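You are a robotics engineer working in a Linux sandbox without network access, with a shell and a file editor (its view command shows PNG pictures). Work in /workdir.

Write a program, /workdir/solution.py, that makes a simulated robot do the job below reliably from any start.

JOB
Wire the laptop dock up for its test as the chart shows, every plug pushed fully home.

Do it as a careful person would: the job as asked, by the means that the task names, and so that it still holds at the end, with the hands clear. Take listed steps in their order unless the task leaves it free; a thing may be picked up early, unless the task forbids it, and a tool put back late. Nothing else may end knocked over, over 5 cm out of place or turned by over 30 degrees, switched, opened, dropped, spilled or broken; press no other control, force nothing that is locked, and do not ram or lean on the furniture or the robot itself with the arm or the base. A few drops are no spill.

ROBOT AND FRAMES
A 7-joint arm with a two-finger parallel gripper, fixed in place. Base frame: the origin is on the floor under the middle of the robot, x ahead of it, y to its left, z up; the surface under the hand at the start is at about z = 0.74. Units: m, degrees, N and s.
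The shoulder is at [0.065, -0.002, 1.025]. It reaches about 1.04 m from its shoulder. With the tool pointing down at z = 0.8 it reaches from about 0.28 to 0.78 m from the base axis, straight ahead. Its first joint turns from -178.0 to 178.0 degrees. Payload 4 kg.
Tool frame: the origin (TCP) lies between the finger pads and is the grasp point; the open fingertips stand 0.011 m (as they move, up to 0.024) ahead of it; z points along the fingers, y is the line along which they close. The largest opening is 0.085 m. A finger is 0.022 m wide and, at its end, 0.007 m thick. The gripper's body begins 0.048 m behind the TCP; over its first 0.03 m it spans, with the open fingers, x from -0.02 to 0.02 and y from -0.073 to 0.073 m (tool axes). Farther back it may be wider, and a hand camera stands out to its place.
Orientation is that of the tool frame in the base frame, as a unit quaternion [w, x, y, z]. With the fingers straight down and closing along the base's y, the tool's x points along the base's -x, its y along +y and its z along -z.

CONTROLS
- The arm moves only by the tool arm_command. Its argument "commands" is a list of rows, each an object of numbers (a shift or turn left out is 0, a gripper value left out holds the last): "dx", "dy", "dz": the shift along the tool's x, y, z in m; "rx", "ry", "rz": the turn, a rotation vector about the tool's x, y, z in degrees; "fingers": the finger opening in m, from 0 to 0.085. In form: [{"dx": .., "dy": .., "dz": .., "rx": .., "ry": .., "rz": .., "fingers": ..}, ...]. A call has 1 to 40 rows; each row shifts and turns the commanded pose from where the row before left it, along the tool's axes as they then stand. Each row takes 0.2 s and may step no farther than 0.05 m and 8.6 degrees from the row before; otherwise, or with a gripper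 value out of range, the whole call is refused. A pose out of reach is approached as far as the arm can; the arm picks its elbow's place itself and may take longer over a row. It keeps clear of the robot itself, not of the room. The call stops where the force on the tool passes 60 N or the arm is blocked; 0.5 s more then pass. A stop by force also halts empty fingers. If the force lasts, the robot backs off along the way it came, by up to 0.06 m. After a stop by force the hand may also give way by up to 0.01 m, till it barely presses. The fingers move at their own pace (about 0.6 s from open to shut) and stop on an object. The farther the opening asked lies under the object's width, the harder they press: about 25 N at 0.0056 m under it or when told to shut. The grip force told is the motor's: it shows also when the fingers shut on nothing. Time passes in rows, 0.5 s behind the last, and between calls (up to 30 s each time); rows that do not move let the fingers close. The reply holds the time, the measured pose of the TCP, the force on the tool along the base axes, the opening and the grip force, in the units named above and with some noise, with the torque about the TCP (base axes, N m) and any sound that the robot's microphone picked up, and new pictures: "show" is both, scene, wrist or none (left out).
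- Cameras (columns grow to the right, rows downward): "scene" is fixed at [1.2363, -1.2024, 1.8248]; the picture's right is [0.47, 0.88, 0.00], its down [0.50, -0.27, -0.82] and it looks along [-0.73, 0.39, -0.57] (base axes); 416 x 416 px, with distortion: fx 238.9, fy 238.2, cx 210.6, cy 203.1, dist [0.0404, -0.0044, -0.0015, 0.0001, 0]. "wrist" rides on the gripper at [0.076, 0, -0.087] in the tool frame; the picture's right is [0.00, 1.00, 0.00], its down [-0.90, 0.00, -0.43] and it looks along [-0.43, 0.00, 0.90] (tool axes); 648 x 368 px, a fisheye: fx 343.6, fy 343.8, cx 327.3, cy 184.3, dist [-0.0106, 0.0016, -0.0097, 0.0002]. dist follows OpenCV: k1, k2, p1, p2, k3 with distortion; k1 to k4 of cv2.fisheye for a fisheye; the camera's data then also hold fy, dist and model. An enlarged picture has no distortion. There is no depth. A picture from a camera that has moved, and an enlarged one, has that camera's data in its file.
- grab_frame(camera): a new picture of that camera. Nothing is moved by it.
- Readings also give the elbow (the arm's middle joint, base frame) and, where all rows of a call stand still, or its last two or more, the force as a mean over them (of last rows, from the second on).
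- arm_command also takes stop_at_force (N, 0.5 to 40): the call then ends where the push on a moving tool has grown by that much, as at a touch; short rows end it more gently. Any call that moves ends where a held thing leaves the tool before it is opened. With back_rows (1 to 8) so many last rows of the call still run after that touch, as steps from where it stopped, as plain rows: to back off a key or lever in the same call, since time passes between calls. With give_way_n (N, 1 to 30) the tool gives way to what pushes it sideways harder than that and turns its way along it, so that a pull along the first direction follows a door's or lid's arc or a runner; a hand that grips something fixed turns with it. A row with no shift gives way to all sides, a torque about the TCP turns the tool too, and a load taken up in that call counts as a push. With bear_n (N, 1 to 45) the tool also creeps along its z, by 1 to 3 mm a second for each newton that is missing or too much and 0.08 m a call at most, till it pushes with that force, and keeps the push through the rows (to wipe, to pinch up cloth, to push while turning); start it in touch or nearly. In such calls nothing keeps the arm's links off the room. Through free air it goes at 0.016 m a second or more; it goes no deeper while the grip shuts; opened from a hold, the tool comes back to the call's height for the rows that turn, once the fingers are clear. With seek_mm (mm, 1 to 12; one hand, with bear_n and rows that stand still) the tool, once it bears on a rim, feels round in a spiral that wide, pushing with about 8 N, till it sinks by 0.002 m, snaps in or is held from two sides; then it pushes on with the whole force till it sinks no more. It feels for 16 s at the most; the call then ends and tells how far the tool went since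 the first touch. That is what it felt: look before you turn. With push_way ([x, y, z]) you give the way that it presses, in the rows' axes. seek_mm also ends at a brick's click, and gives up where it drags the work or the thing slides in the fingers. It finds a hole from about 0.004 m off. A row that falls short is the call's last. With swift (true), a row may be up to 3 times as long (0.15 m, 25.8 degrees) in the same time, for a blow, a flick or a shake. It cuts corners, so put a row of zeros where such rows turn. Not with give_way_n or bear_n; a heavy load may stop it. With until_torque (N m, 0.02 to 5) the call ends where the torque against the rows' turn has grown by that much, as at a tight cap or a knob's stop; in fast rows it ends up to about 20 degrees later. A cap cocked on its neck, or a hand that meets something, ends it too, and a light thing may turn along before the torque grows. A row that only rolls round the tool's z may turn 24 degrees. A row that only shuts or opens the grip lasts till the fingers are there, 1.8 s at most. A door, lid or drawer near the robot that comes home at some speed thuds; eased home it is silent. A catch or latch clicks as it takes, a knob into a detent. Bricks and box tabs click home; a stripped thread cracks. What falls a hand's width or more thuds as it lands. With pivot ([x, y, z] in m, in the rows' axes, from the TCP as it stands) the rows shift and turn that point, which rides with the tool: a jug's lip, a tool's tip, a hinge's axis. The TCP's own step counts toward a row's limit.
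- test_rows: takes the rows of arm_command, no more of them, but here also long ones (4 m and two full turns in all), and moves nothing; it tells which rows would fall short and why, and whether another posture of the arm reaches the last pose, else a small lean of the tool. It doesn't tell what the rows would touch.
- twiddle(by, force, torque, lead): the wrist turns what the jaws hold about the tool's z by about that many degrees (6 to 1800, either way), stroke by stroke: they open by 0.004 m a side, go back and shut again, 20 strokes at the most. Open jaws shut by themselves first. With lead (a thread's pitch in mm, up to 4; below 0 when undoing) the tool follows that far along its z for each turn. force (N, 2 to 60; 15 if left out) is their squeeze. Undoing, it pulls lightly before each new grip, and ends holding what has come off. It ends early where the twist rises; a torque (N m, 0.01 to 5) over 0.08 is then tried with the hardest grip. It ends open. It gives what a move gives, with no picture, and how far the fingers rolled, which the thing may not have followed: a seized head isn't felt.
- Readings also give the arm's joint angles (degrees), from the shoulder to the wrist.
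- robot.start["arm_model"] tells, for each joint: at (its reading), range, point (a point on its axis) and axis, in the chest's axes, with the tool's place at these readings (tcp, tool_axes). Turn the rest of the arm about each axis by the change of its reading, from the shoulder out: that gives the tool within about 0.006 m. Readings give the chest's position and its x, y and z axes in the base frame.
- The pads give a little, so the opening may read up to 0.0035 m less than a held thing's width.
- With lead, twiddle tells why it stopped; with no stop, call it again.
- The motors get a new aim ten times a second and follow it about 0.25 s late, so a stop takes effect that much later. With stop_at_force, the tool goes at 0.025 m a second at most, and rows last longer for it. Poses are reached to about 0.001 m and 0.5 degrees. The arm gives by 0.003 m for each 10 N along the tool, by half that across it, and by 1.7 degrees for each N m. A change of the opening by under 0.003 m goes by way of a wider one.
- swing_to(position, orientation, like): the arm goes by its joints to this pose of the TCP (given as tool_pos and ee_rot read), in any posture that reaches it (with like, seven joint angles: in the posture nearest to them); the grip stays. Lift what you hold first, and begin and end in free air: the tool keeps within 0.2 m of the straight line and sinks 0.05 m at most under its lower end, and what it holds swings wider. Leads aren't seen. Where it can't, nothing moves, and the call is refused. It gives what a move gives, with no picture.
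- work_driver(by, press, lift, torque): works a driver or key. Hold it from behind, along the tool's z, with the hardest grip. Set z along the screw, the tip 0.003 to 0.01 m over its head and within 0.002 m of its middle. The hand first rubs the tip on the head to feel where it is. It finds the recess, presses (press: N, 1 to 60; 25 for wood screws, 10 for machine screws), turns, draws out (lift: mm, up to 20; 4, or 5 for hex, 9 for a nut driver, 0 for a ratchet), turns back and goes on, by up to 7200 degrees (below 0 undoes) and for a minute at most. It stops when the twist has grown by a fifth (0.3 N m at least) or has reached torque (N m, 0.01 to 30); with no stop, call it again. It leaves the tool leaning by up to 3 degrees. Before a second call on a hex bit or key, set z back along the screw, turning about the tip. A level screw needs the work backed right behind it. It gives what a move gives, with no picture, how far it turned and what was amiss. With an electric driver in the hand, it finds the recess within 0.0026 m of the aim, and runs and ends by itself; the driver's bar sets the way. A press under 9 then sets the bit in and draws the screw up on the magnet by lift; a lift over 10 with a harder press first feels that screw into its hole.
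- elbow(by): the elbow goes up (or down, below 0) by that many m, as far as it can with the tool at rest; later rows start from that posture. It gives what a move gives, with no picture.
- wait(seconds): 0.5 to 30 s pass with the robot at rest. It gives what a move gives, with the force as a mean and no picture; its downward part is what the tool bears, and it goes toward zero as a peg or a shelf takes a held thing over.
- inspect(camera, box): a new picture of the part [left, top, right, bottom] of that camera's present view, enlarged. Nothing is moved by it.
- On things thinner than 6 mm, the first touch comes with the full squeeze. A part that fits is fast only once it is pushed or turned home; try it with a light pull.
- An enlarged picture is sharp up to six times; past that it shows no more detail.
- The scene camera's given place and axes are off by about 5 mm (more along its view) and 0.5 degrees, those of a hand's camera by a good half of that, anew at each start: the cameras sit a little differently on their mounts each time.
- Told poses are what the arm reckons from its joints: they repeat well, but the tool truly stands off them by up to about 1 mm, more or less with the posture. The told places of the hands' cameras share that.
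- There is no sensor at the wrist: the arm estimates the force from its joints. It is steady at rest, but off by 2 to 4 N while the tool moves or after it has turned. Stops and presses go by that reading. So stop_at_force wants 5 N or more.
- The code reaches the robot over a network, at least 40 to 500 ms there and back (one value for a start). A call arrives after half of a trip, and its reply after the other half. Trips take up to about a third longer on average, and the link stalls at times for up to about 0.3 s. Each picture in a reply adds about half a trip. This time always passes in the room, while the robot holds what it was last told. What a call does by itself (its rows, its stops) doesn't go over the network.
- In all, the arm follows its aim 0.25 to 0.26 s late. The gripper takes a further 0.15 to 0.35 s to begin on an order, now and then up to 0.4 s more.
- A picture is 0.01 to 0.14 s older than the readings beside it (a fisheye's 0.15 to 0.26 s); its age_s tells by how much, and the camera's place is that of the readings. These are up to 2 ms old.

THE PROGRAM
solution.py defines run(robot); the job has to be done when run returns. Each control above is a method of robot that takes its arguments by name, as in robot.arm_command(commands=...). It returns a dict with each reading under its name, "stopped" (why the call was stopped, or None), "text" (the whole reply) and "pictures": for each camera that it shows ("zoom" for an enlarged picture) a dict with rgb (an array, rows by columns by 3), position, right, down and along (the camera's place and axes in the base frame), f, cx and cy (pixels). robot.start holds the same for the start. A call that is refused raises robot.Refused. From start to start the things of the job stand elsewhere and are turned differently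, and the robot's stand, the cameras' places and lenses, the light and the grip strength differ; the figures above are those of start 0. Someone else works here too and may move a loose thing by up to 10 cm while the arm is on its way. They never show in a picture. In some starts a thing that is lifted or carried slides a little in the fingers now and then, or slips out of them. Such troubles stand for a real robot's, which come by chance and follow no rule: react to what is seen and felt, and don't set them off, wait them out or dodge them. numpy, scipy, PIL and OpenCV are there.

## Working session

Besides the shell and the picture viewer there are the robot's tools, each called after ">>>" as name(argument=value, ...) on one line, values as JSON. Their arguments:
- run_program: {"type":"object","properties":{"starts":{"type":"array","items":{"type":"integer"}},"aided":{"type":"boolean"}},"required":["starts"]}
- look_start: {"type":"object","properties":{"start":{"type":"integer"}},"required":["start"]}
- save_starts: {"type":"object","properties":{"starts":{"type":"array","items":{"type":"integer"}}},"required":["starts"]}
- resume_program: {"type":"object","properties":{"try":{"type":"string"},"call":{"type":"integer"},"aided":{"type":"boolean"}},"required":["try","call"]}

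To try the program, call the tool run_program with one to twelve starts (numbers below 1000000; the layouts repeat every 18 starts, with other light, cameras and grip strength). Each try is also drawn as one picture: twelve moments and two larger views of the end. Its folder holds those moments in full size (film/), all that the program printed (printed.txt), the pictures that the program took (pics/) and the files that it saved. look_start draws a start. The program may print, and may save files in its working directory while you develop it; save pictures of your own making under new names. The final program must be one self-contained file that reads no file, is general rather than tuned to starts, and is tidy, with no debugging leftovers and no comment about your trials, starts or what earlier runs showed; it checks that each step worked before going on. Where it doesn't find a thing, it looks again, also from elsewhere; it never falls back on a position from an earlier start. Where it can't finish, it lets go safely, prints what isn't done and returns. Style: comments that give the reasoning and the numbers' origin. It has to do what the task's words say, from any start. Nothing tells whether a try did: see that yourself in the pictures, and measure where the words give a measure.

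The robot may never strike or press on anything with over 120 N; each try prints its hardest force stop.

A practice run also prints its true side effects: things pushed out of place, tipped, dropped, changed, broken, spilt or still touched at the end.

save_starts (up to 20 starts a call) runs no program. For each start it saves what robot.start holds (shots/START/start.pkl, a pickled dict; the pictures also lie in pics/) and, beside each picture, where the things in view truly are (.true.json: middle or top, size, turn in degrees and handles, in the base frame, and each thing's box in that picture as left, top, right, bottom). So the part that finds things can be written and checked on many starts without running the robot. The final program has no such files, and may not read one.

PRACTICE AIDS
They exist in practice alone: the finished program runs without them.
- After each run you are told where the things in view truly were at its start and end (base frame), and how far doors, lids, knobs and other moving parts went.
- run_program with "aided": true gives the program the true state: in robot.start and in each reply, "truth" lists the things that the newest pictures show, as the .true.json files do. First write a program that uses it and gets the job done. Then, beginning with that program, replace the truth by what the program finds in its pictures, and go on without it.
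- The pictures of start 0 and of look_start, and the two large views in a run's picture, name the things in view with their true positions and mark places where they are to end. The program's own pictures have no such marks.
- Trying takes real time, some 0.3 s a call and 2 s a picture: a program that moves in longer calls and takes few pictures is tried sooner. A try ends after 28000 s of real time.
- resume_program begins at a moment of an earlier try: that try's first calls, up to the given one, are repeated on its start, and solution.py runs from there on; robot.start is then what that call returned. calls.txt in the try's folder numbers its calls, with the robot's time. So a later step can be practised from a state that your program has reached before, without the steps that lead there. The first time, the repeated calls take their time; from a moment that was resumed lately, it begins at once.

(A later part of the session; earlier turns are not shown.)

```bash
cd /workdir && cat src/4_arm.py src/5_bench.py
```

```text
# ---------------------------------------------------------------- the arm

class Kinematics:
    """The arm's own joint model, used to choose postures.

    With the camera on the robot's side of the hand, the last joint would stand at its
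    limit if the elbow were straight up. So the elbow leans to the left or to the right,
    and the side is chosen for each piece of work.
    """

    def __init__(self, start):
        model = start["arm_model"]
        self.chest = Pose(start["chest position"], np.array(start["chest axes"]).T)
        self.zero, self.range = np.array(model["at"]), np.array(model["range"])
        self.points, self.axes = np.array(model["point"]), unit(np.array(model["axis"]))
        self.tool = Pose(model["tcp"], np.array(model["tool_axes"]).T)
        self.shoulder = self.chest.out(self.points[1])

    def forward(self, joints):
        """The tool's pose, and a point and the axis of each joint."""
        frame, points, axes = self.chest, [], []
        turns = turn(self.axes * (joints - self.zero)[:, None])
        for R, point, axis in zip(turns, self.points, self.axes):
            points.append(frame.out(point))
            axes.append(frame.R @ axis)
            frame = frame * Pose(point - R @ point, R)
        return frame * self.tool, np.array(points), np.array(axes)

    def follow(self, joints, pose):
        """The joints that reach a pose by the least motion, or None."""
        joints = np.array(joints, float)
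        for _ in range(40):
            tool, points, axes = self.forward(joints)
            error = np.r_[pose.p - tool.p, np.radians(rotvec(pose.R @ tool.R.T))]
            if np.linalg.norm(error) < 5e-4:
                return joints
            J = np.vstack([np.cross(axes, tool.p - points).T, axes.T])
            step = np.degrees(J.T @ np.linalg.solve(J @ J.T + 1e-5 * np.eye(6), error))
            joints += step * min(1.0, 12.0 / np.abs(step).max())
        return None

    def room(self, joints, poses):
        """The degrees that stay to the nearest joint limit on the way through poses.

        The elbow's rise over the shoulder counts too (5 mm as one degree), which keeps
        the links well above everything on the benches.
        """
        least = 90.0
        for pose in poses:
            joints = self.follow(joints, pose)
            if joints is None:
                return -90.0
            rise = self.forward(joints)[1][3][2] - self.shoulder[2]
            least = min(least, rise / 0.005,
                        (joints - self.range[:, 0]).min(), (self.range[:, 1] - joints).min())
        return least

    def postures(self, poses):
        """(room, joints) of the postures at the first pose from which all can be reached."""
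        bearing = heading_of(poses[0].p - self.shoulder)
        roll = 180 + heading_of(-poses[0].R[:, 0]) - bearing
        found = []
        for out in (-1.4, -1.2, -1.0, -0.7, 0.0, 0.7, 1.0, 1.2, 1.4):
            # A rough posture with the elbow that far out to the left; follow() makes it exact.
            seed = [bearing + 45 * out, 20 + 28 * out ** 2, 80 * out, 90, -55 * out, 80,
                    wrap(roll + 45 * out)]
            joints = self.follow(seed, poses[0])
            if joints is not None:
                found.append((self.room(wrap(joints), poses), wrap(joints)))
        return [posture for posture in found if posture[0] > 2]


class Arm:
    """Moves in the base frame, and pictures, on top of the robot's controls."""

    def __init__(self, robot):
        self.robot, self.reply = robot, robot.start
        self.kinematics = Kinematics(robot.start)
        self.aim = self.pose  # the commanded pose, from which the next row counts
        self.lens = robot.start["pictures"]["wrist"]
        self.mount = self.pose.inverse() * camera_pose(self.lens)
        self.mount_error = Pose(np.zeros(3), np.eye(3))
        self.white = np.ones(3)
        self.heard = ""

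    @property
    def pose(self):
        return tool_pose(self.reply)

    @property
    def joints(self):
        return np.array(self.reply["joint angles"])

    @property
    def opening(self):
        return self.reply["gripper_width"]

    @property
    def force(self):
        return np.array(self.reply.get("mean force", self.reply["contact_force"]))

    def way(self, poses, step):
        """The poses at the ends of the rows that lead from the aim through poses."""
        way = [self.aim]
        for pose in poses:
            start = way[-1]
            far, angle = start.gap(pose)
            count = int(np.ceil(max(far / step, angle / min(8.0, 500 * step), 1)))
            way += [start.toward(pose, (k + 1) / count) for k in range(count)]
        return way[1:]

    def rows(self, way):
        steps = [a.inverse() * b for a, b in zip([self.aim] + way, way)]
        return [dict(zip(("dx", "dy", "dz", "rx", "ry", "rz"), np.r_[d.p, rotvec(d.R)].tolist()))
                for d in steps]

    def press(self, *poses, step=0.03, fingers=None, rest=0, **options):
        """Move in straight lines; contact is expected. Tells whether the way was finished."""
        way = self.way(poses, step) + [poses[-1]] * rest
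        for first in range(0, len(way), 40):
            part = way[first:first + 40]
            rows = self.rows(part)
            if fingers is not None:
                rows[0]["fingers"] = float(np.clip(fingers, 0.0, OPEN))
            self.reply = self.robot.arm_command(commands=rows, **options)
            self.heard += f" {self.reply.get('heard', '')}"
            if self.reply["stopped"]:
                self.aim = self.pose  # a stop takes the commanded pose back to the tool
                return False
            self.aim = part[-1]
        return True

    def move(self, *poses, **options):
        """Move through free air, and check that the tool has arrived."""
        finished = self.press(*poses, **options)
        far, angle = self.pose.gap(poses[-1])
        if not finished or far > 0.008 or angle > 4:
            raise Trouble(f"the arm fell short ({self.reply['stopped'] or f'by {far:.3f} m'})")
        # In free air the tool scatters round the commanded pose by under 1 mm, so easing the
        # aim toward it removes any drift between the robot's aim and the one kept here.
        self.aim = self.aim.toward(self.pose, 0.25 if far < 0.0015 else 0.7)

    def fingers(self, opening):
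        self.press(self.aim, fingers=opening, rest=2)
        return self.opening

    def can_follow(self, poses):
        return self.kinematics.room(self.joints, self.way(poses, 0.08)[::2] + [poses[-1]]) > 7

    def _swing_to(self, pose, joints):
        x, y, z, w = Rotation.from_matrix(pose.R).as_quat().tolist()
        try:
            self.reply = self.robot.swing_to(position=pose.p.tolist(), orientation=[w, x, y, z],
                                             like=joints.tolist())
        except self.robot.Refused:
            return False
        arrived = self.pose.gap(pose)[0] < 0.004 and not self.reply["stopped"]
        self.aim = pose.toward(self.pose, 0.5) if arrived else self.pose
        return arrived

    def _swing_in_hops(self, pose, joints):
        """Change sides in hops, with the hand upright between them so that it stays in place."""
        start, start_joints = self.pose, self.joints
        for share in (0.25, 0.5, 0.75):
            between = start_joints + share * (joints - start_joints)
            heading = heading_of(-self.kinematics.forward(between)[0].R[:, 0])
            hop = Pose(start.toward(pose, share).p, tool_axes(heading, 0))
            between = self.kinematics.follow(between, hop)
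            if between is not None:
                self._swing_to(hop, between)
        return self._swing_to(pose, joints)

    def swing(self, *poses):
        """Go to the first pose, high in free air, in a posture that suits the others too."""
        def merit(posture):  # more than 20 degrees of room is no reason for a long swing
            return min(posture[0], 20) + posture[0] / 10 - np.abs(posture[1] - self.joints).max() / 30
        for _, joints in sorted(self.kinematics.postures(poses), key=merit, reverse=True)[:4]:
            near = np.abs(joints - self.joints).max() < 120
            if (near and self._swing_to(poses[0], joints)) or self._swing_in_hops(poses[0], joints):
                return
        raise Trouble("the arm finds no posture for the place")

    def looking_at(self, point, heading, lean, distance, back=0.0):
        """The tool pose that shows a point so many degrees back from the camera's axis."""
        R = tool_axes(heading, lean)
        sight = turn([0, back, 0]) @ self.mount.R[:, 2]
        return Pose(point - R @ (self.mount.p + distance * sight), R)

    def _view(self, picture):
        return View(picture, self.mount_error, self.white, self.opening, self.mount)

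    def look(self):
        return self._view(self.robot.grab_frame(camera="wrist")["pictures"]["wrist"])

    def zoom(self, point, radius):
        """An enlarged picture of what lies within the radius of a point."""
        wide = self._view(self.lens)
        wide.pose = self.pose * self.mount * self.mount_error
        size = np.array(wide.rgb.shape[1::-1])
        half = int(np.clip(radius / wide.pixel_size(point), size[0] / 12, size[1] / 2 - 1))
        middle = np.clip(np.round(wide.pixels(point)), half, size - half)
        box = [int(v) for v in (*(middle - half), *(middle + half))]
        return self._view(self.robot.inspect(camera="wrist", box=box)["pictures"]["zoom"])


# ---------------------------------------------------------------- devices and chart

def mouth(row, socket):
    """The pose of a plug that is home in this socket."""
    return row * Pose([socket.x, 0.0, SOCKET_HEIGHT], np.eye(3))


def boxes_of_colour(view, colour):
    """Where boxes of a device's size and of this colour stand, if they are on the bench."""
    places = []
    for blob in blobs(view.mask(colour), 100):
        middle = blob.mean(0)
        if view.rays(middle)[2] < -0.3:
            place = view.on_plane(middle, (BENCH_Z + 0.06) * UP)
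            if 0.003 < len(blob) * view.pixel_size(place) ** 2 < 0.025:
                places.append(place)
    return places


def row_guesses(teal, orange):
    """Rough row frames from the teal switch and the orange supply, 0.46 m to its right."""
    for left, right in product(teal, orange):
        heading = heading_of(right - left) + 90
        facing_robot = level(heading) @ unit((left + right) * [1, 1, 0]) > 0.5
        if abs(np.linalg.norm(right - left) - 0.46) < 0.06 and facing_robot:
            middle = left + 0.37 * (right - left) - 0.02 * level(heading)
            yield upright([middle[0], middle[1], BENCH_Z], heading)


def match_row(view, guess):
    """The row frame near a guess at which all sockets fall on dark spots, or None."""
    value = np.uint8(np.minimum(view.rgb.max(2), 255))
    depth = np.log(cv2.medianBlur(value, 21) + 10.0) - np.log(value + 10.0)
    dark = cv2.GaussianBlur(np.clip(depth, -0.5, 0.5), (0, 0), 1.8)
    # The monitor's socket is black on black, so it is left out.
    spots = np.array([[socket.x, 0.0, SOCKET_HEIGHT] for socket in SOCKETS[1:]])
    shifts = grid([[-0.045, -0.045, -0.012], [0.045, 0.045, 0.012]], 0.002)
    best_score, best = 0.0, None
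    for skew in np.arange(-9, 9.1, 0.5):
        row = upright(guess.p, heading_of(guess.R[:, 1]) + skew)
        values = view.sample(dark, row.out(shifts[:, None] + spots))
        scores = values.mean(1) + np.sort(values, 1)[:, :3].mean(1)
        if scores.max() > best_score:
            best_score, best = scores.max(), Pose(row.out(shifts[scores.argmax()]), row.R)
    dbg("match_row", best_score, best and best.p)
    return best if best_score > 0.35 else None


def find_socket(view, pose, kind, reach):
    """The pixel of the middle of a socket within reach of where it is expected, or None.

    The face is flattened and searched for the step from the dark hole to its pale rim.
    All four sides must show that step.
    """
    step, band = 0.0001, 0.0006
    half = np.array(kind.hole) / 2

    def table(extent):
        return np.meshgrid(*[step * np.arange(-n, n + 1) for n in np.int32(extent / step)])

    x, z = table(half + band)
    beside, above = np.abs(x) - half[0], np.abs(z) - half[1]
    outside = np.hypot(x, z) - half[0] if kind is POWER else np.maximum(beside, above)
    sides = [(beside > above) & (x > 0), (beside > above) & (x < 0),
             (above >= beside) & (z > 0), (above >= beside) & (z < 0)]
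    ring = np.sin(np.pi * outside / band) * (np.abs(outside) < band)

    x, z = table(half + band + reach)
    points = pose.out(np.stack([x, 0 * x, z], -1))
    face = view.sample(view.log_light, points)
    steps = []
    for side in sides:
        rim, hole = np.maximum(ring * side, 0), np.maximum(-ring * side, 0)
        steps.append(cv2.filter2D(face, -1, np.float32(rim / rim.sum() - hole / hole.sum())))
    weakest = np.min(steps, 0)
    score = np.sqrt(np.clip(steps, 0, 1.5)).mean(0) * (np.abs(x) < reach) * (np.abs(z) < reach)
    i, j = np.unravel_index((score * (weakest > 0.04)).argmax(), score.shape)
    if weakest[i, j] < 0.08 or not score[i, j] or view.sample(view.unhidden, points[i, j:j + 1]) < 1:
        return None
    fine = [peak_offset(*score[i, j - 1:j + 2]), 0.0, peak_offset(*score[i - 1:i + 2, j])]
    return view.pixels(points[i, j] + step * pose.R @ fine)


def calibrate(guess, sightings):
    """The row's frame and the camera's mounting error that best explain seen sockets.

    A sighting is (view, socket, pixel). Also gives the typical misfit that is left.
    """
    heading = heading_of(guess.R[:, 1])

    def unpack(v):
        return upright(guess.p + v[:3] / 1000, heading + v[3]), Pose(v[4:7] / 1000, turn(v[7:]))

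    def misfits(v):
        row, error = unpack(v)
        out = []
        for view, socket, pixel in sightings:
            view.pose = view.told * error
            place = mouth(row, socket).p
            out.append((view.pixels(place) - pixel) * view.pixel_size(place))
        return np.concatenate(out)

    # A sighting is good to 0.3 mm; the task puts the mount's error at 3 mm and 0.3 degrees.
    spread = np.array([20, 20, 5, 3, 3, 3, 4, 0.3, 0.3, 0.3])
    fit = least_squares(lambda v: np.r_[misfits(v) / 0.0003, v / spread], np.zeros(10),
                        loss="soft_l1", f_scale=2.0)
    dbg("calib", len(sightings), fit.x, np.abs(misfits(fit.x)).max(), np.median(np.abs(misfits(fit.x))))
    return *unpack(fit.x), np.median(np.abs(misfits(fit.x)))


def read_chart(view, row):
    """The eight sockets that the chart wires up, or None if it cannot be read.

    The chart draws the devices as they stand, and each lead in its own colour. Only
    the switch and the supply offer a choice: the line ends in the left or the right
    half of the device's panel.
    """
    panels = {}
    for colour in ("teal", "orange"):
        high = [blob for blob in blobs(view.mask(colour), 400) if row.into(
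            view.on_plane(blob.mean(0), row.out([0, 0.18, 0]), row.R[:, 1]))[2] > 0.13]
        if not high:
            return None
        panels[colour] = max(high, key=len)
    rightward = unit(panels["orange"].mean(0) - panels["teal"].mean(0))
    unused = []
    for colour, kind, device in (("teal", NETWORK, "switch"), ("orange", POWER, "supply")):
        outline = np.zeros(view.rgb.shape[:2], np.uint8)
        cv2.fillConvexPoly(outline, cv2.convexHull(np.int32(panels[colour])), 1)
        lines = blobs(view.mask(kind.colour) * outline, 20)
        if not lines or (outline > view.unhidden).any():
            return None
        span = panels[colour] @ rightward
        share = (max(lines, key=len).mean(0) @ rightward - span.min()) / np.ptp(span)
        dbg("chart", colour, share, [len(l) for l in lines])
        if not 0.1 < abs(share - 0.5) < 0.4:
            return None
        left, right = [socket for socket in SOCKETS if socket.name.startswith(device)]
        unused.append(left if share > 0.5 else right)
    return [socket for socket in SOCKETS if socket not in unused]
```

```bash
cd /workdir && cat src/6_plugs.py src/7_survey.py
```

```text
# ---------------------------------------------------------------- plugs in pictures

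# A plug's pose, and the shares of its body's and its label's outline that pictures bear out.
Fit = namedtuple("Fit", "pose body label")


def body_box(kind):
    return np.array([[-kind.width / 2, -kind.body, -kind.height / 2],
                     [kind.width / 2, 0.0, kind.height / 2]])


def body_middle(kind, pose):
    return pose.out([0.0, -kind.body / 2, 0.0])


def without_seated(view, kind, seated):
    """The mask of a plug's colour, less the fingers and the plugs that sit in sockets."""
    mask = view.mask(kind.colour) * view.unhidden
    box = body_box(kind) + [[-0.003, -BOOT_LENGTH, -0.003], [0.003, 0.0, 0.003]]
    for pose in seated:
        cv2.fillConvexPoly(mask, cv2.convexHull(np.int32(view.pixels(pose.out(grid(box, 1))))), 0)
    return mask


def plug_pattern(kind, width, heading):
    """Weights, one for each square mm, that add up to 1 on a plug seen from above.

    The boot and the lead tell back from front. The label and the metal tip, which
    mirrors whatever is near, count neither way.
    """
    x, y = np.meshgrid(*[np.arange(-36, 37) * 0.001] * 2)
    c, s = np.cos(np.radians(heading)), np.sin(np.radians(heading))
    along, aside = x * c + y * s - kind.body / 2, np.abs(x * s - y * c)
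    outside = np.maximum(aside - width / 2, np.abs(along + kind.body / 2) - kind.body / 2)
    label = (aside < width / 4 + 0.0005) & (np.abs(along - np.mean(LABEL_SPAN)) < 0.006)
    behind = (along < -kind.body - 0.002) & (along > -kind.body - 0.018)
    body, tail = (outside < -0.0005) & ~label, behind & (aside < LEAD_RADIUS)
    ring = (outside > 0.003) & (outside < 0.007) & (aside > 0.007) & (along < 0)
    ring |= behind & (np.abs(aside - 0.009) < 0.002) & (outside > 0.003)
    ring |= (np.abs(along - kind.tip - 0.004) < 0.002) & (aside < width / 2)
    return np.float32(0.72 * body / body.sum() + 0.28 * tail / tail.sum() - 0.9 * ring / ring.sum())


def find_plugs(view, kind, row, area, seated=()):
    """(score, rough pose) of the plugs of a kind that lie in an area of the bench, best first."""
    x, y = np.meshgrid(*[np.arange(a, b, 0.001) for a, b in zip(*area)])
    points = row.out(np.stack([x, y, 0 * x + kind.height / 2], -1))
    plan = view.sample(without_seated(view, kind, seated), points) * (y < -0.001)
    headings = np.arange(0, 360, 6)
    widths = {kind.width, kind.height if kind.width > 1.5 * kind.height else kind.width}
    scores = np.max([[cv2.filter2D(plan, -1, plug_pattern(kind, width, heading),
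                                   borderType=cv2.BORDER_CONSTANT) for heading in headings]
                     for width in widths], axis=0)
    best, found = scores.max(0), []
    while best.max() > 0.5 and len(found) < 4:
        k = np.unravel_index(best.argmax(), best.shape)
        heading = heading_of(row.R[:, 0]) + headings[scores[:, k[0], k[1]].argmax()]
        found.append((best[k], upright(points[k] + level(heading) * kind.body / 2, heading)))
        local = found[-1][1].into(points)
        best[(np.abs(local[..., 0]) < kind.width / 2 + 0.003) & (np.abs(local[..., 1] + 0.02) < 0.04)] = 0
    return found


def outline(kind, eye):
    """Points on the edges that a plug shows to an eye, all in the plug's frame.

    Gives the points, the directions across the line of sight that lead out of the
    plug's colour, and which of the points are the label's.
    """
    points, normals, on_label = [], [], []

    def edge(a, b, outward, radii, is_label=False):
        share = np.linspace(0.1, 0.9, max(4, int(np.linalg.norm(b - a) / 0.0009)))[:, None]
        line = a + share * (b - a)
        across = unit(np.cross(b - a, line - eye))
        across *= np.sign(across @ outward)[:, None]
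        points.append(line + across * (radii[0] + share * (radii[1] - radii[0])))
        normals.append(across)
        on_label.extend([is_label] * len(line))

    # The rounded body is a smaller box with a ball rolled round it. Its outline follows
    # those edges at which a face toward the eye meets a face away from it.
    core = body_box(kind) + [[ROUNDING], [-ROUNDING]]
    for (i, j, k), m, n in product(((0, 1, 2), (1, 2, 0), (2, 0, 1)), (0, 1), (0, 1)):
        ends, outward = core.copy(), np.zeros(3)
        ends[:, j], ends[:, k] = core[m, j], core[n, k]
        outward[j], outward[k] = 2 * m - 1, 2 * n - 1
        facing = (eye - ends[0]) * outward > ROUNDING
        if facing[j] != facing[k]:
            edge(*ends, outward, (ROUNDING, ROUNDING))
    rear, back = np.array([0.0, -kind.body, 0.0]), np.array([0.0, -1.0, 0.0])
    body_count = len(on_label)
    for side in (1, -1):
        edge(rear, rear + BOOT_LENGTH * back, side * np.cross(back, rear - eye), BOOT_RADII)
    boot_count = len(on_label)
    top = kind.height / 2 + LABEL_RISE
    if unit(eye - [0.0, np.mean(LABEL_SPAN), top])[2] > 0.25:
        corners = np.array([[x * kind.width / 4, LABEL_SPAN[end], top]
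                            for x, end in ((-1, 0), (1, 0), (1, 1), (-1, 1))])
        for a, b in zip(corners, np.roll(corners, 1, 0)):
            edge(a, b, corners.mean(0) - (a + b) / 2, (0.0, 0.0), True)
    points, normals, on_label = np.vstack(points), np.vstack(normals), np.array(on_label)

    # Where body and boot overlap in the picture there is no edge to be seen.
    probes = points + 0.0007 * normals
    sight = probes[:, None] + unit(probes - eye)[:, None] * np.arange(-0.04, 0.04, 0.001)[:, None]
    behind = -kind.body - sight[..., 1]
    girth = np.interp(behind, [0, BOOT_LENGTH], BOOT_RADII)
    on_boot = ((behind > 0) & (behind < 0.02) & (np.hypot(sight[..., 0], sight[..., 2]) < girth)).any(1)
    on_body = (box_distance(sight, core) < ROUNDING).any(1)
    shown = ~np.r_[on_boot[:body_count], on_body[body_count:boot_count], ~on_label[boot_count:]]
    return points[shown], normals[shown], on_label[shown]


def edge_offsets(view, colour, points, normals, reach):
    """How far along each normal the colour ends; NaN where no such edge is within reach."""
    step = view.pixel_size(points[0])
    count = int(reach / step) + 5
    offsets = step * np.arange(-count, count + 1)
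    lines = points[:, None] + offsets[:, None] * normals[:, None]
    tint, mask = (view.sample(image, lines) for image in (view.tint(colour), view.mask(colour)))
    fall = -ndimage.gaussian_filter1d(tint, 1.0, axis=1, order=1)
    inside, outside = np.roll(mask, 3, 1), np.roll(mask, -3, 1)
    # Shadows are dark too, so for black the strength of the edge alone must tell.
    gate, least = (1.0, 0.035) if colour == "black" else (inside * (1 - 0.8 * outside), 1.5)
    score = fall * gate * (1 - 0.3 * (offsets / offsets[-1]) ** 2)
    best = score[:, 3:-3].argmax(1) + 3
    rows = np.arange(len(points))
    fine = peak_offset(fall[rows, best - 1], fall[rows, best], fall[rows, best + 1])
    in_picture = view.sample(np.ones(view.rgb.shape[:2]), lines).min(1) > 0.99
    return np.where((score[rows, best] > least) & in_picture, offsets[best] + step * fine, np.nan)


def fit_plug(views, kind, guess, spread, reach=0.004):
    """Fit a plug's shape to the edges in pictures, starting from a guess.

    spread tells how far the guess may be off: mm along and degrees about the plug's axes.
    """
    middle = np.array([0.0, -kind.body / 2, 0.0])
    spread = np.r_[np.array(spread[:3]) / 1000, np.radians(spread[3:])]
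    pose = guess
    for span in (reach, reach, reach / 2, reach / 2, 0.001, 0.001, 0.0006, 0.0006):
        rows, offsets, on_label, tolerance = [], [], [], []
        for view in views:
            points, normals, labels = outline(kind, pose.into(view.pose.p))
            rows.append(np.hstack([normals, np.cross(points - middle, normals)]))
            offsets.append(edge_offsets(view, kind.colour, pose.out(points), normals @ pose.R.T, span))
            on_label.append(labels)
            tolerance.append(np.full(len(points), 0.00025 + 0.7 * view.pixel_size(pose.p)))
        rows, offsets, on_label, tolerance = map(np.concatenate, (rows, offsets, on_label, tolerance))
        seen = ~np.isnan(offsets)
        offsets = np.nan_to_num(offsets)
        to_guess = pose.inverse() * guess
        to_guess = np.r_[to_guess.out(middle) - middle, np.radians(rotvec(to_guess.R))]
        change = np.zeros(6)
        for _ in range(5):  # edges that belong to something else lose their weight
            misfit = offsets - rows @ change
            weights = seen / (1 + (4 * misfit / span) ** 2) ** 2 / (tolerance + span / 4) ** 2
            change = np.linalg.solve(rows.T * weights @ rows + np.diag(spread ** -2),
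                                     rows.T * weights @ offsets + to_guess / spread ** 2)
        R = turn(np.degrees(change[3:]))
        pose = pose * Pose(change[:3] + middle - R @ middle, R)
    good = seen & (np.abs(misfit) < tolerance)
    return Fit(pose, good[~on_label].mean(), good[on_label].mean() if on_label.any() else 0.0)


# ---------------------------------------------------------------- the workplace

class Bench:
    """Where the devices are, and safe travel over them."""

    def __init__(self, arm):
        self.arm, self.row = arm, None

    @property
    def heading(self):
        return heading_of(self.row.R[:, 1])

    def clearance(self, pose, opening):
        """The hand's distance from the devices and the chart."""
        points = self.row.into(pose.out(hand_points(opening)))
        return min(box_distance(points, box).min() for box in FIXTURES)

    def raised(self, pose, height, setback):
        """The pose, at least so high over the bench and so far in front of the devices."""
        x, y, z = self.row.into(pose.p)
        return Pose(self.row.out([x, min(y, -setback), max(z, height)]), pose.R)

    def go(self, *poses, fingers=None):
        """Take the empty hand to the first pose, in a posture that suits the others too.

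        It travels with the fingertips above the devices and in front of the monitor's
        screen. A swing may stray 0.2 m and sink 0.05 m, so swings are made higher up.
        """
        arm, goal = self.arm, poses[0]
        way = [self.raised(arm.aim, 0.135, 0.0), self.raised(arm.aim, 0.135, 0.05),
               self.raised(goal, 0.135, 0.05), self.raised(goal, 0.135, 0.0)]
        if not arm.can_follow(way + list(poses)):
            arm.move(way[0], self.raised(arm.aim, 0.26, 0.12))
            arm.swing(self.raised(goal, 0.26, 0.12), *way[3:], *poses)
            way = way[3:]
        arm.move(*way, goal, fingers=fingers, rest=1)

    def go_look(self, point, distance, skews, leans, back=0.0):
        """Aim the camera at a point from the first of these directions that the arm allows."""
        for skew, lean in product(skews, leans):
            pose = self.arm.looking_at(point, self.heading + skew, lean, distance, back)
            if self.clearance(pose, OPEN) > 0.015 and self.reachable([pose]):
                return self.go(pose, fingers=OPEN)
        raise Trouble("the camera cannot be brought to where it should look from")

    def reachable(self, poses):
        way = [self.raised(poses[0], 0.26, 0.12), *poses]
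        return any(room > 5 for room, _ in self.arm.kinematics.postures(way))

    def find(self):
        """Look round from high up till the row of devices is found and measured."""
        arm = self.arm
        shoulder = arm.kinematics.shoulder
        first = heading_of(arm.pose.p - shoulder)
        bearings = sorted(range(-120, 121, 30), key=lambda b: abs(b - first))
        teal, orange, tried = [], [], []
        while bearings:
            bearing = bearings.pop(0)
            high = shoulder * [1, 1, 0] + 0.38 * level(bearing) + (BENCH_Z + 0.37) * UP
            try:
                arm.move(arm.aim.shifted(max(0.0, BENCH_Z + 0.3 - arm.aim.p[2]) * UP))
                arm.swing(Pose(high, tool_axes(bearing, 15)))
                view = arm.look()
                teal += boxes_of_colour(view, "teal")
                orange += boxes_of_colour(view, "orange")
                # The chart's drawings of the two boxes seem to lie farther off than the boxes.
                for guess in sorted(row_guesses(teal, orange), key=lambda g: np.hypot(*g.p[:2])):
                    if np.hypot(*guess.p[:2]) < 0.85 and all(guess.gap(t)[0] > 0.01 for t in tried):
                        tried.append(guess)
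                        if self.measure(guess):
                            return
                        break
            except Trouble as trouble:
                print(f"While looking for the devices: {trouble}.")
            if teal or orange:  # look next where the middle of the row would be
                seen = [(p, -20) for p in teal] + [(p, 25) for p in orange]
                place, aside = min(seen, key=lambda s: np.linalg.norm(s[0] - shoulder))
                bearings.sort(key=lambda b: abs(b - heading_of(place - shoulder) - aside))
        raise Trouble("the dock and its devices were not found")

    def measure(self, guess):
        """Fix the row's frame, the camera's mount and its colour cast, from a rough frame."""
        arm, self.row = self.arm, guess
        self.go_look(guess.out([0, 0, SOCKET_HEIGHT]), 0.29, (0,), (32, 24, 16))
        view = arm.look()
        row = match_row(view, guess)
        if row is None:
            return False
        self.row = row
        mat = view.sample(view.rgb, row.out(grid([[-0.25, -0.12, 0], [0.25, -0.04, 0]], 0.005)))
        grey = np.median(mat, 0) * arm.white
        arm.white = grey / grey.mean()
        # Views from different sides and heights tell the mount's error from the row's place.
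        sightings = []
        for x, skews, leans in ((0.0, (0,), (42, 34, 26, 18)), (0.0, (0,), (0, 8)),
                                (0.19, (35, 20, 0), (24, 32)), (0.0, (35, 20), (24, 16)),
                                (0.0, (-35, -20), (24, 16)), (-0.19, (-25, -10, 0), (24, 16))):
            target = self.row.out([x, 0, SOCKET_HEIGHT])
            self.go_look(target, 0.24, skews, leans, back=3)
            view = arm.zoom(target, 0.13)
            for socket in SOCKETS:
                if abs(socket.x - x) < 0.13:
                    pixel = find_socket(view, mouth(self.row, socket), socket.kind, 0.010)
                    if pixel is not None:
                        sightings.append((view, socket, pixel))
            if sightings:
                self.row, arm.mount_error, misfit = calibrate(row, sightings)
        dbg("ROW", self.row.p, self.heading, arm.mount_error.p, rotvec(arm.mount_error.R), arm.white)
        return len(sightings) >= 12 and misfit < 0.0006

    def wanted_sockets(self):
        """Read the chart, which stands behind the dock."""
        for x, distance, lean in ((0.0, 0.42, 50), (-0.04, 0.46, 44), (0.04, 0.46, 56)):
            middle = self.row.out([x, 0.18, 0.21])
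            self.go_look(middle, distance, (0,), (lean, lean - 10, lean - 20), back=8)
            wanted = read_chart(self.arm.zoom(middle, 0.3), self.row)
            wanted = wanted or read_chart(self.arm.look(), self.row)
            if wanted:
                return wanted
        raise Trouble("the chart could not be read")
```

```bash
cd /workdir && cat build.sh dev_tail.py dev.py t3.py exp3.py lg.sh vw.py sub.py; ls runs
```

```text
#!/bin/bash
# build.sh [extra.py]: development build with the recorder
cd /workdir; cat src/[1-9]_*.py "$@" dev_tail.py > solution.py; python3 -m py_compile solution.py


# ======== development recorder (not part of the final program)
import pickle as _pickle, traceback as _tb, time as _time
class _Rec:
    def __init__(self, robot):
        self._r = robot; self.start = robot.start; self.Refused = robot.Refused; self.n = 0
        self.log = open("log.txt", "w")
        _pickle.dump(robot.start, open("c000.pkl", "wb"))
    def __getattr__(self, name):
        def call(**k):
            try:
                r = getattr(self._r, name)(**k)
            except self.Refused as e:
                self.log.write(f"-- {name} REFUSED {e}\n"); raise
            self.n += 1
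            if r.get("pictures"):
                _pickle.dump(r, open(f"c{self.n:03d}.pkl", "wb"))
            opt = {a: b for a, b in k.items() if a not in ("commands", "like", "orientation", "position")}
            t = "; ".join(l for l in r["text"].split("\n") if not l.startswith(("chest", "elbow")))
            self.log.write(f"{self.n} {name} rows={len(k.get('commands', []))} {opt} :: {t}\n"); self.log.flush()
            return r
        return call
_run = run
_REC = [None]
def dbg(*a):
    with np.printoptions(precision=4, suppress=True, linewidth=200):
        s = " ".join(str(round(float(x), 4)) if isinstance(x, (float, np.floating)) else str(x) for x in a)
    if _REC[0] is None: print(s); return
    _REC[0].log.write(f"# [{_REC[0].n}] " + s + "\n"); _REC[0].log.flush()
def run(robot):
    _REC[0] = _Rec(robot); t0 = _time.time()
    try:
        _run(_REC[0])
    finally:
        dbg("real seconds", _time.time() - t0, "cpu", _time.process_time())
import glob,re,pickle,sys,vw
for _f in sorted(glob.glob('/workdir/src/[1-9]_*.py')): exec(compile(open(_f).read(),_f,'exec'))
np.set_printoptions(precision=4,suppress=True,linewidth=200)
QUIET=[False]
def dbg(*a):
    if not QUIET[0]: print(*[round(float(x),4) if isinstance(x,(float,np.floating)) else x for x in a])
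class Run:
    def __init__(s,d):
        s.d=d; s.log=open(d+'/log.txt').read().split('\n')
        s.start=pickle.load(open(d+'/c000.pkl','rb'))
        s.mount=tool_pose(s.start).inverse()*camera_pose(s.start['pictures']['wrist'])
        l=[x for x in s.log if ' ROW ' in x][-1]; s.ncal=int(re.match(r'# \[(\d+)',l)[1])
        v=np.array(re.findall(r'-?\d+\.?\d*',l.split('ROW')[1]),float)
        s.row=upright(v[:3],v[3]); s.err=Pose(v[4:7],turn(v[7:10])); s.white=v[10:13]
        s.pics=[int(f[-7:-4]) for f in sorted(glob.glob(d+'/c[0-9][0-9][0-9].pkl'))][1:]
        s.open={}; w=0.085
        for l in s.log:
            m=re.match(r'(\d+) ',l)
            if m:
                g=re.search(r'gripper_width: ([-\d.]+)',l)
                if g: w=float(g[1])
                s.open[int(m[1])]=w
    def raw(s,n): return pickle.load(open(f'{s.d}/c{n:03d}.pkl','rb'))
    def view(s,n):
        return View(list(s.raw(n)['pictures'].values())[0],s.err,s.white,s.open[n],s.mount)
def bgr(v): return np.uint8(np.clip(v.rgb,0,255))[:,:,::-1].copy()
def up(im): return np.ascontiguousarray(im[::-1,::-1])
def draw(im,v,kind,pose,col=(0,255,0)):
    P,N,L=outline(kind,pose.into(v.pose.p))
    for uv in v.pixels(pose.out(P)): cv2.circle(im,tuple(np.int32(np.round(uv*16))),16,col,-1,cv2.LINE_AA,4)
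    return im
def euler(pose):
    f,r=pose.R[:,1],pose.R[:,0]
    return np.array([heading_of(f),np.degrees(np.arcsin(f[2])),np.degrees(np.arctan2(-r[2],pose.R[2,2]))]).round(2)
def whole_middle(kind,pose): return pose.out([0,(kind.tip-kind.body-0.009)/2,0])
KN={k.colour:k for k in KINDS}
from dev import *
import time
for d in sorted(glob.glob('runs/007*')):
    r=Run(d); r.row.p[2]-=0.001
    for n,kinds,area in zip(r.pics[-2:],((NETWORK,VIDEO),(POWER,DATA)),([[-0.41,-0.26],[0.1,0]],[[-0.1,-0.26],[0.41,0]])):
        v=r.view(n); T=r.raw(n)['truth']
        for kind in kinds:
            t0=time.time(); F=find_plugs(v,kind,r.row,area); o=f'{d[-2:]} {kind.colour:6} '
            for sc,p in F:
                f=fit_plug([v],kind,p,(3,3,1,3,3,8),0.003)
                t=min((t for t in T if t['name'].startswith(kind.colour) and 'plug' in t['name']),key=lambda t:np.linalg.norm(t['centre']-p.p))
                o+=f'| {sc:.2f} {((whole_middle(kind,p)-t["centre"])*1000).round(0)[:2]} {wrap(euler(p)[0]-90-t["yaw"]):.0f} > {((whole_middle(kind,f.pose)-t["centre"])*1000).round(0)} {wrap(euler(f.pose)[0]-90-t["yaw"]):.0f} {f.body:.2f} {f.label:.2f}'
            print(o)
print(time.time()-t0)
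def run(robot):
    arm=Arm(robot); b=Bench(arm); b.find()
    dbg([s.name for s in b.wanted_sockets()])
    for x in (-0.17,0.17):
        b.go_look(b.row.out([x,-0.14,0]),0.31,(0,),(-8,0),back=10); arm.look()
#!/bin/bash
# compact log
sed -e 's/ee_rot: [^;]*; //; s/wrist_torque: [^;]*; //; s/joint angles: [^;]*//; s/; joints allow a turn[^;]*//; s/arm_command //; s/contact_force/F/; s/gripper_width/w/; s/finger_force/ff/; s/tool_pos: //; s/time_s/t/; s/; it has an f.*//' "$1/log.txt" | cut -c1-${2:-260}
import sys,pickle,numpy as np,cv2
def load(f,rot=True):
    if f.endswith('.pkl'):
        d=pickle.load(open(f,'rb')); p=list(d['pictures'].values())[0] if 'pictures' in d else d
        im=p['rgb'][:,:,::-1]
    else: im=cv2.imread(f)
    return np.ascontiguousarray(im[::-1,::-1] if rot else im)
def grid(ims,cols):
    h=max(i.shape[0] for i in ims); w=max(i.shape[1] for i in ims)
    rows=[]
    for k in range(0,len(ims),cols):
        hh=max(i.shape[0] for i in ims[k:k+cols])
        row=np.zeros((hh,w*cols,3),np.uint8)
        for j,i in enumerate(ims[k:k+cols]):
            if i.ndim==2: i=cv2.cvtColor(i,cv2.COLOR_GRAY2BGR)
            row[:i.shape[0],j*w:j*w+i.shape[1]]=i
        rows.append(row)
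    return np.vstack(rows)
if __name__=='__main__':
    out,cols=sys.argv[1],int(sys.argv[2])
    ims=[]
    for f in sys.argv[3:]:
        im=load(f); cv2.putText(im,f.split('/')[-1],(3,14),0,0.45,(0,255,255),1); ims.append(im)
    g=grid(ims,cols)
    if g.shape[1]>1600: s=1600/g.shape[1]; g=cv2.resize(g,None,fx=s,fy=s,interpolation=cv2.INTER_AREA)
    cv2.imwrite(out,g)
def sub(f,a,b):
    f='/workdir/src/'+f if not f.startswith('/') else f
    s=open(f).read(); assert s.count(a)==1,(f,s.count(a),a); open(f,'w').write(s.replace(a,b))
002_start1
003_start0
004_start0
005_start0
005_start1
005_start2
005_start3
005_start4
005_start5
005_start6
005_start7
005_start8
006_start0
007_start11
007_start12
007_start14
007_start17
007_start18
007_start19
007_start9
```

```bash
cd /workdir && mkdir -p v && python3 vw.py v/ov.png 2 $(for s in 9 17 18 12; do ls runs/007_start$s/c0*.pkl | tail -2; done) && python3 t3.py; cat exp2.py
```

```text
11 yellow | 0.82 [0. 0.] 1 > [-1. -0. -0.] 0 0.53 0.71| 0.78 [ 1. -0.] -0 > [-0. -1.  1.] -2 0.88 0.76
11 black  | 0.85 [-203.  -78.] -85 > [-204.  -78.    1.] -91 0.26 0.00| 0.84 [ 3. -0.] 5 > [ 1. -1.  1.] 1 1.00 0.91| 0.82 [0. 0.] -1 > [-0. -1.  1.] -2 1.00 0.75| 0.81 [ -48. -226.] 89 > [ -51. -225.    1.] 89 0.32 0.00
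11 red    | 0.87 [1. 0.] 5 > [ 0. -1.  1.] 2 0.49 0.68| 0.84 [-0. -0.] -3 > [-1. -1.  1.] -4 0.67 0.44| 0.62 [-124.  -47.] -81 > [-123.  -46.    1.] -78 0.30 0.00| 0.50 [-155.  -16.] 99 > [-156.  -16.    1.] 97 0.20 0.32
11 blue   | 0.90 [-1.  0.] 4 > [ 0. -1.  0.] 0 0.57 1.00| 0.89 [ 0. -1.] 2 > [-0. -2.  0.] -1 0.90 1.00| 0.52 [-20. -40.] 178 > [-20. -40.   0.] 178 0.11 0.00| 0.51 [-15. -42.] -178 > [-15. -42.   0.] -177 0.10 0.00
12 yellow | 0.86 [ 2. -0.] -4 > [ 1. -1.  1.] -2 0.80 1.00| 0.84 [1. 0.] -4 > [ 1. -1.  1.] -3 0.70 0.58
12 black  | 0.90 [ 2. -0.] 3 > [ 2. -0.  1.] 2 0.85 0.50| 0.85 [-147.    3.] -75 > [-148.    1.    1.] -75 0.27 0.00| 0.81 [0. 1.] -3 > [-0. -0.  1.] -2 0.97 0.59| 0.72 [-176.   35.] 99 > [-177.   34.    1.] 98 0.12 0.05
12 red    | 0.83 [ 2. -0.] 2 > [ 2. -1.  0.] 0 0.55 0.68| 0.79 [ 0. -1.] -4 > [ 0. -1.  1.] -1 0.83 0.41| 0.64 [-93. -91.] -88 > [-92. -89.   1.] -83 0.31 0.12| 0.62 [-134.  -65.] 80 > [-133.  -65.    1.] 80 0.09 0.00
12 blue   | 0.90 [ 1. -0.] -0 > [ 0. -1.  1.] -1 0.88 1.00| 0.85 [ 3. -1.] -0 > [ 1. -1.  1.] 0 0.48 0.89
14 yellow | 0.82 [4. 0.] -4 > [ 2. -2.  1.] -4 0.69 0.71| 0.81 [3. 1.] 2 > [ 2. -1.  1.] -0 0.81 0.84
14 black  | 0.87 [1. 0.] -0 > [ 0. -1.  1.] -2 1.00 0.59| 0.83 [ 3. -1.] 6 > [ 2. -1.  1.] 2 0.96 0.64| 0.63 [-32. -40.] -174 > [-32. -40.   1.] -174 0.06 0.00| 0.61 [-133.  -53.] -90 > [-132.  -52.    1.] -91 0.06 0.02
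14 red    | 0.81 [ 2. -2.] 1 > [ 1. -2.  1.] 0 0.50 0.65| 0.80 [1. 0.] 1 > [ 1. -1.  1.] -0 0.50 0.68| 0.64 [-117.  -45.] -77 > [-116.  -44.    1.] -76 0.36 0.06
14 blue   | 0.90 [3. 0.] 1 > [ 2. -1.  1.] 0 0.54 1.00| 0.89 [2. 0.] 1 > [ 1. -1.  1.] 1 0.94 1.00| 0.55 [-31. -35.] 175 > [-32. -34.   1.] 171 0.20 0.24| 0.52 [-28. -33.] 175 > [-29. -33.   1.] 174 0.13 0.29
17 yellow | 0.88 [ 1. -1.] -2 > [-1. -2. -0.] -1 0.98 1.00| 0.85 [ 1. -0.] -2 > [-1. -1. -0.] -0 0.60 0.71
17 black  | 0.93 [  -9. -156.] 95 > [ -10. -157.   -0.] 95 0.28 0.00| 0.85 [-138.    6.] -92 > [-139.    5.   -0.] -87 0.25 0.00| 0.84 [ 1. -2.] -1 > [-0. -1. -0.] 1 0.98 0.82| 0.79 [-27. -19.] 4 > [-25. -18.  -0.] 6 0.16 0.05
17 red    | 0.87 [-1.  0.] -1 > [-1. -2. -0.] -2 0.78 0.65| 0.86 [ 0. -0.] 5 > [-1. -1. -0.] 3 0.72 0.41| 0.52 [-34. -30.] -175 > [-35. -30.  -0.] -178 0.12 0.32| 0.50 [12. -2.] -19 > [12. -3. -0.] -19 0.11 0.15
17 blue   | 0.92 [-0. -1.] -1 > [-1. -1. -1.] 1 0.83 1.00| 0.89 [ 0. -0.] 5 > [-0. -2. -1.] 1 0.57 1.00| 0.52 [-34. -31.] -175 > [-33. -31.  -1.] -175 0.11 0.00| 0.52 [-37. -32.] 179 > [-37. -32.  -1.] 180 0.09 0.00
18 yellow | 0.85 [ 0. -0.] -1 > [ 0. -1.  1.] -2 0.80 1.00| 0.83 [ 0. -0.] -1 > [-0. -1.  1.] -1 0.50 0.71
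18 black  | 0.92 [0. 0.] 5 > [ 0. -1.  1.] 1 0.92 0.66| 0.84 [-157.  -87.] -72 > [-157.  -87.    0.] -72 0.29 0.09| 0.79 [  70. -141.] 95 > [  70. -141.    1.] 94 0.23 0.00| 0.75 [-10. -32.] 6 > [-10. -32.   0.] 8 0.08 0.00
18 red    | 0.85 [ 2. -1.] 1 > [ 1. -1.  1.] 0 0.75 0.68| 0.77 [-1. -0.] -0 > [-1. -0.  1.] -1 0.50 0.68| 0.66 [-147.  -71.] -84 > [-147.  -72.    1.] -83 0.10 0.00| 0.54 [-24. -58.] -12 > [-24. -58.   1.] -9 0.19 0.24
18 blue   | 0.90 [0. 2.] -1 > [ 1. -0.  0.] 0 0.92 1.00| 0.87 [0. 1.] -1 > [ 1. -0.  1.] -1 0.57 0.92| 0.52 [ 21. -38.] -175 > [ 21. -38.   1.] -175 0.11 0.00
19 yellow | 0.90 [ 2. -0.] -1 > [ 0. -1.  1.] -0 0.96 1.00| 0.87 [3. 1.] 5 > [ 1. -1.  1.] 5 0.69 0.92
19 black  | 0.90 [ -31. -229.] 92 > [ -31. -228.    1.] 92 0.02 0.16| 0.90 [1. 1.] -4 > [ 1. -1.  1.] -2 1.00 0.66| 0.86 [-170.  -76.] -94 > [-171.  -77.    1.] -89 0.28 0.00| 0.85 [ 3. -0.] 2 > [ 1. -1.  1.] 1 1.00 0.82
19 red    | 0.86 [ 3. -0.] 3 > [ 2. -1.  1.] -0 0.58 0.68| 0.86 [ 1. -0.] -3 > [ 0. -1.  1.] -3 0.76 0.50| 0.60 [-169.   61.] 99 > [-170.   61.    1.] 97 0.30 0.32| 0.51 [-58. -27.] -9 > [-58. -27.   1.] -7 0.10 0.32
19 blue   | 0.93 [2. 0.] 4 > [ 1. -1.  0.] 0 0.49 1.00| 0.90 [ 2. -0.] -2 > [ 0. -1.  0.] -2 0.83 1.00| 0.52 [-31. -30.] -176 > [-31. -30.   0.] -176 0.11 0.03| 0.51 [-32. -28.] 178 > [-32. -28.   0.] 178 0.11 0.00
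t9 yellow | 0.85 [-0.  0.] -3 > [-1. -0.  1.] -3 0.66 0.58| 0.84 [-1.  1.] 3 > [-1. -0. -0.] -1 0.86 1.00
t9 black  | 0.94 [ -49. -203.] 89 > [ -49. -203.    1.] 89 0.04 0.02| 0.92 [-216.  -39.] -91 > [-218.  -41.    1.] -92 0.35 0.00| 0.86 [0. 1.] 5 > [-0.  0.  1.] 2 0.90 0.50| 0.78 [-9.  3.] 11 > [-8.  2.  1.] 12 0.27 0.02
t9 red    | 0.88 [-0. -0.] 3 > [-1. -1.  1.] 1 0.49 0.68| 0.84 [-1. -0.] -3 > [-1. -1.  1.] -3 0.72 0.47| 0.70 [  -4. -162.] -99 > [  -5. -164.    1.] -101 0.25 0.32| 0.58 [  25. -184.] -93 > [  25. -185.    1.] -91 0.21 0.32
t9 blue   | 0.89 [-0.  0.] 1 > [-1. -0.  0.] 1 0.89 1.00| 0.87 [ 0. -1.] 1 > [-0. -1.  0.] 0 0.53 0.95
1.473158836364746
def plug_in(arm, P, h, S, width, tipl, bodyl, lean=16):
    # P centre of the whole plug
    f=level(h); front=np.array(P)+f*((tipl+bodyl+0.009)/2-tipl)
    g=front-f*(bodyl/2+0.001); g[2]=0.745
    R=tool_axes(h,lean); s,c=np.sin(np.radians(lean)),np.cos(np.radians(lean))
    z=0.74+0.0243*c+0.011*s+0.001
    p=g-R[:,2]*(z-g[2])/c
    G=Pose(p,R)
    arm.move(G.shifted(0.1*UP),fingers=width+0.016)
    arm.move(G.shifted(0.03*UP)); arm.zoom(g,0.035)
    arm.move(G.shifted(0.004*UP),rest=3)
    arm.move(G.shifted(-0.005*UP),step=0.0007,stop_at_force=6)
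    dbg('touch',arm.pose.p-G.p, arm.reply['stopped'])
    arm.reply=arm.robot.wait(seconds=0.5)
    arm.move(G,rest=2); dbg('err',arm.pose.p-G.p,arm.pose.gap(G))
    arm.move(G,rest=2); dbg('err',arm.pose.p-G.p,arm.pose.gap(G))
    arm.move(G,rest=2); dbg('err',arm.pose.p-G.p,arm.pose.gap(G))
    arm.fingers(0)
    arm.zoom(g,0.025)
    plug=Pose(front,np.column_stack([f,np.cross(UP,f),UP]))
    held=arm.pose.inverse()*plug
    arm.move(G.shifted(0.045*UP),step=0.01)
    arm.zoom((arm.pose*held).out([-0.014,0,0]),0.025)
    sock=Pose(S,np.column_stack([level(90),level(180),UP]))
    home=sock*held.inverse()
    pre=home.shifted(-level(90)*(tipl+0.025))
    arm.move(pre,step=0.015,rest=2); dbg('err',arm.pose.p-pre.p,arm.pose.gap(pre))
    arm.zoom((arm.pose*held).out([0.005,0,0]),0.03)
    pre=home.shifted(-level(90)*(tipl+0.004))
    for k in range(3):
        arm.move(pre,step=0.005,rest=1); dbg('err',arm.pose.p-pre.p,arm.pose.gap(pre))
    arm.zoom((arm.pose*held).out([0.0,0,0]),0.025)
    for k in range(12):
        r=arm.move(arm.pose.shifted(level(90)*0.002),step=0.001,rest=3)
        dbg('push',arm.pose.p-home.p,r['contact_force'])
        if r['contact_force'][1]<-25: break
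    arm.zoom((arm.pose*held).out([0.0,0,0]),0.025)
    arm.move(arm.pose.shifted(-level(90)*0.003),step=0.001,rest=3)
    arm.fingers(width+0.014)
    arm.move(arm.pose.shifted(-arm.pose.R[:,2]*0.05),step=0.01)
    arm.zoom(np.array(S),0.03)
    arm.move(arm.looking_at(np.array(S),90,-15,0.22,0)); arm.zoom(np.array(S),0.03)
    r=arm.robot.grab_frame(camera='wrist')
    return r['truth']
def run(robot):
    arm=Arm(robot)
    arm.swing(Pose([0.1,0.45,1.0],tool_axes(90,16)),Pose([0.08,0.48,0.77],tool_axes(90,16)),Pose([0.15,0.58,0.8],tool_axes(90,16)))
    t=plug_in(arm,[0.079,0.484,0.7465],91,[0.072,0.591,0.78],0.015,0.013,0.026)
    t=[x for x in t if x['name']=='yellow network plug']; dbg(t)
    x=min(t,key=lambda x:x['centre'][2])
    t=plug_in(arm,x['centre'],x['yaw']+90,[0.147,0.591,0.78],0.015,0.013,0.026)
    t=[x for x in t if x['name']=='yellow network plug']; dbg(t)
```

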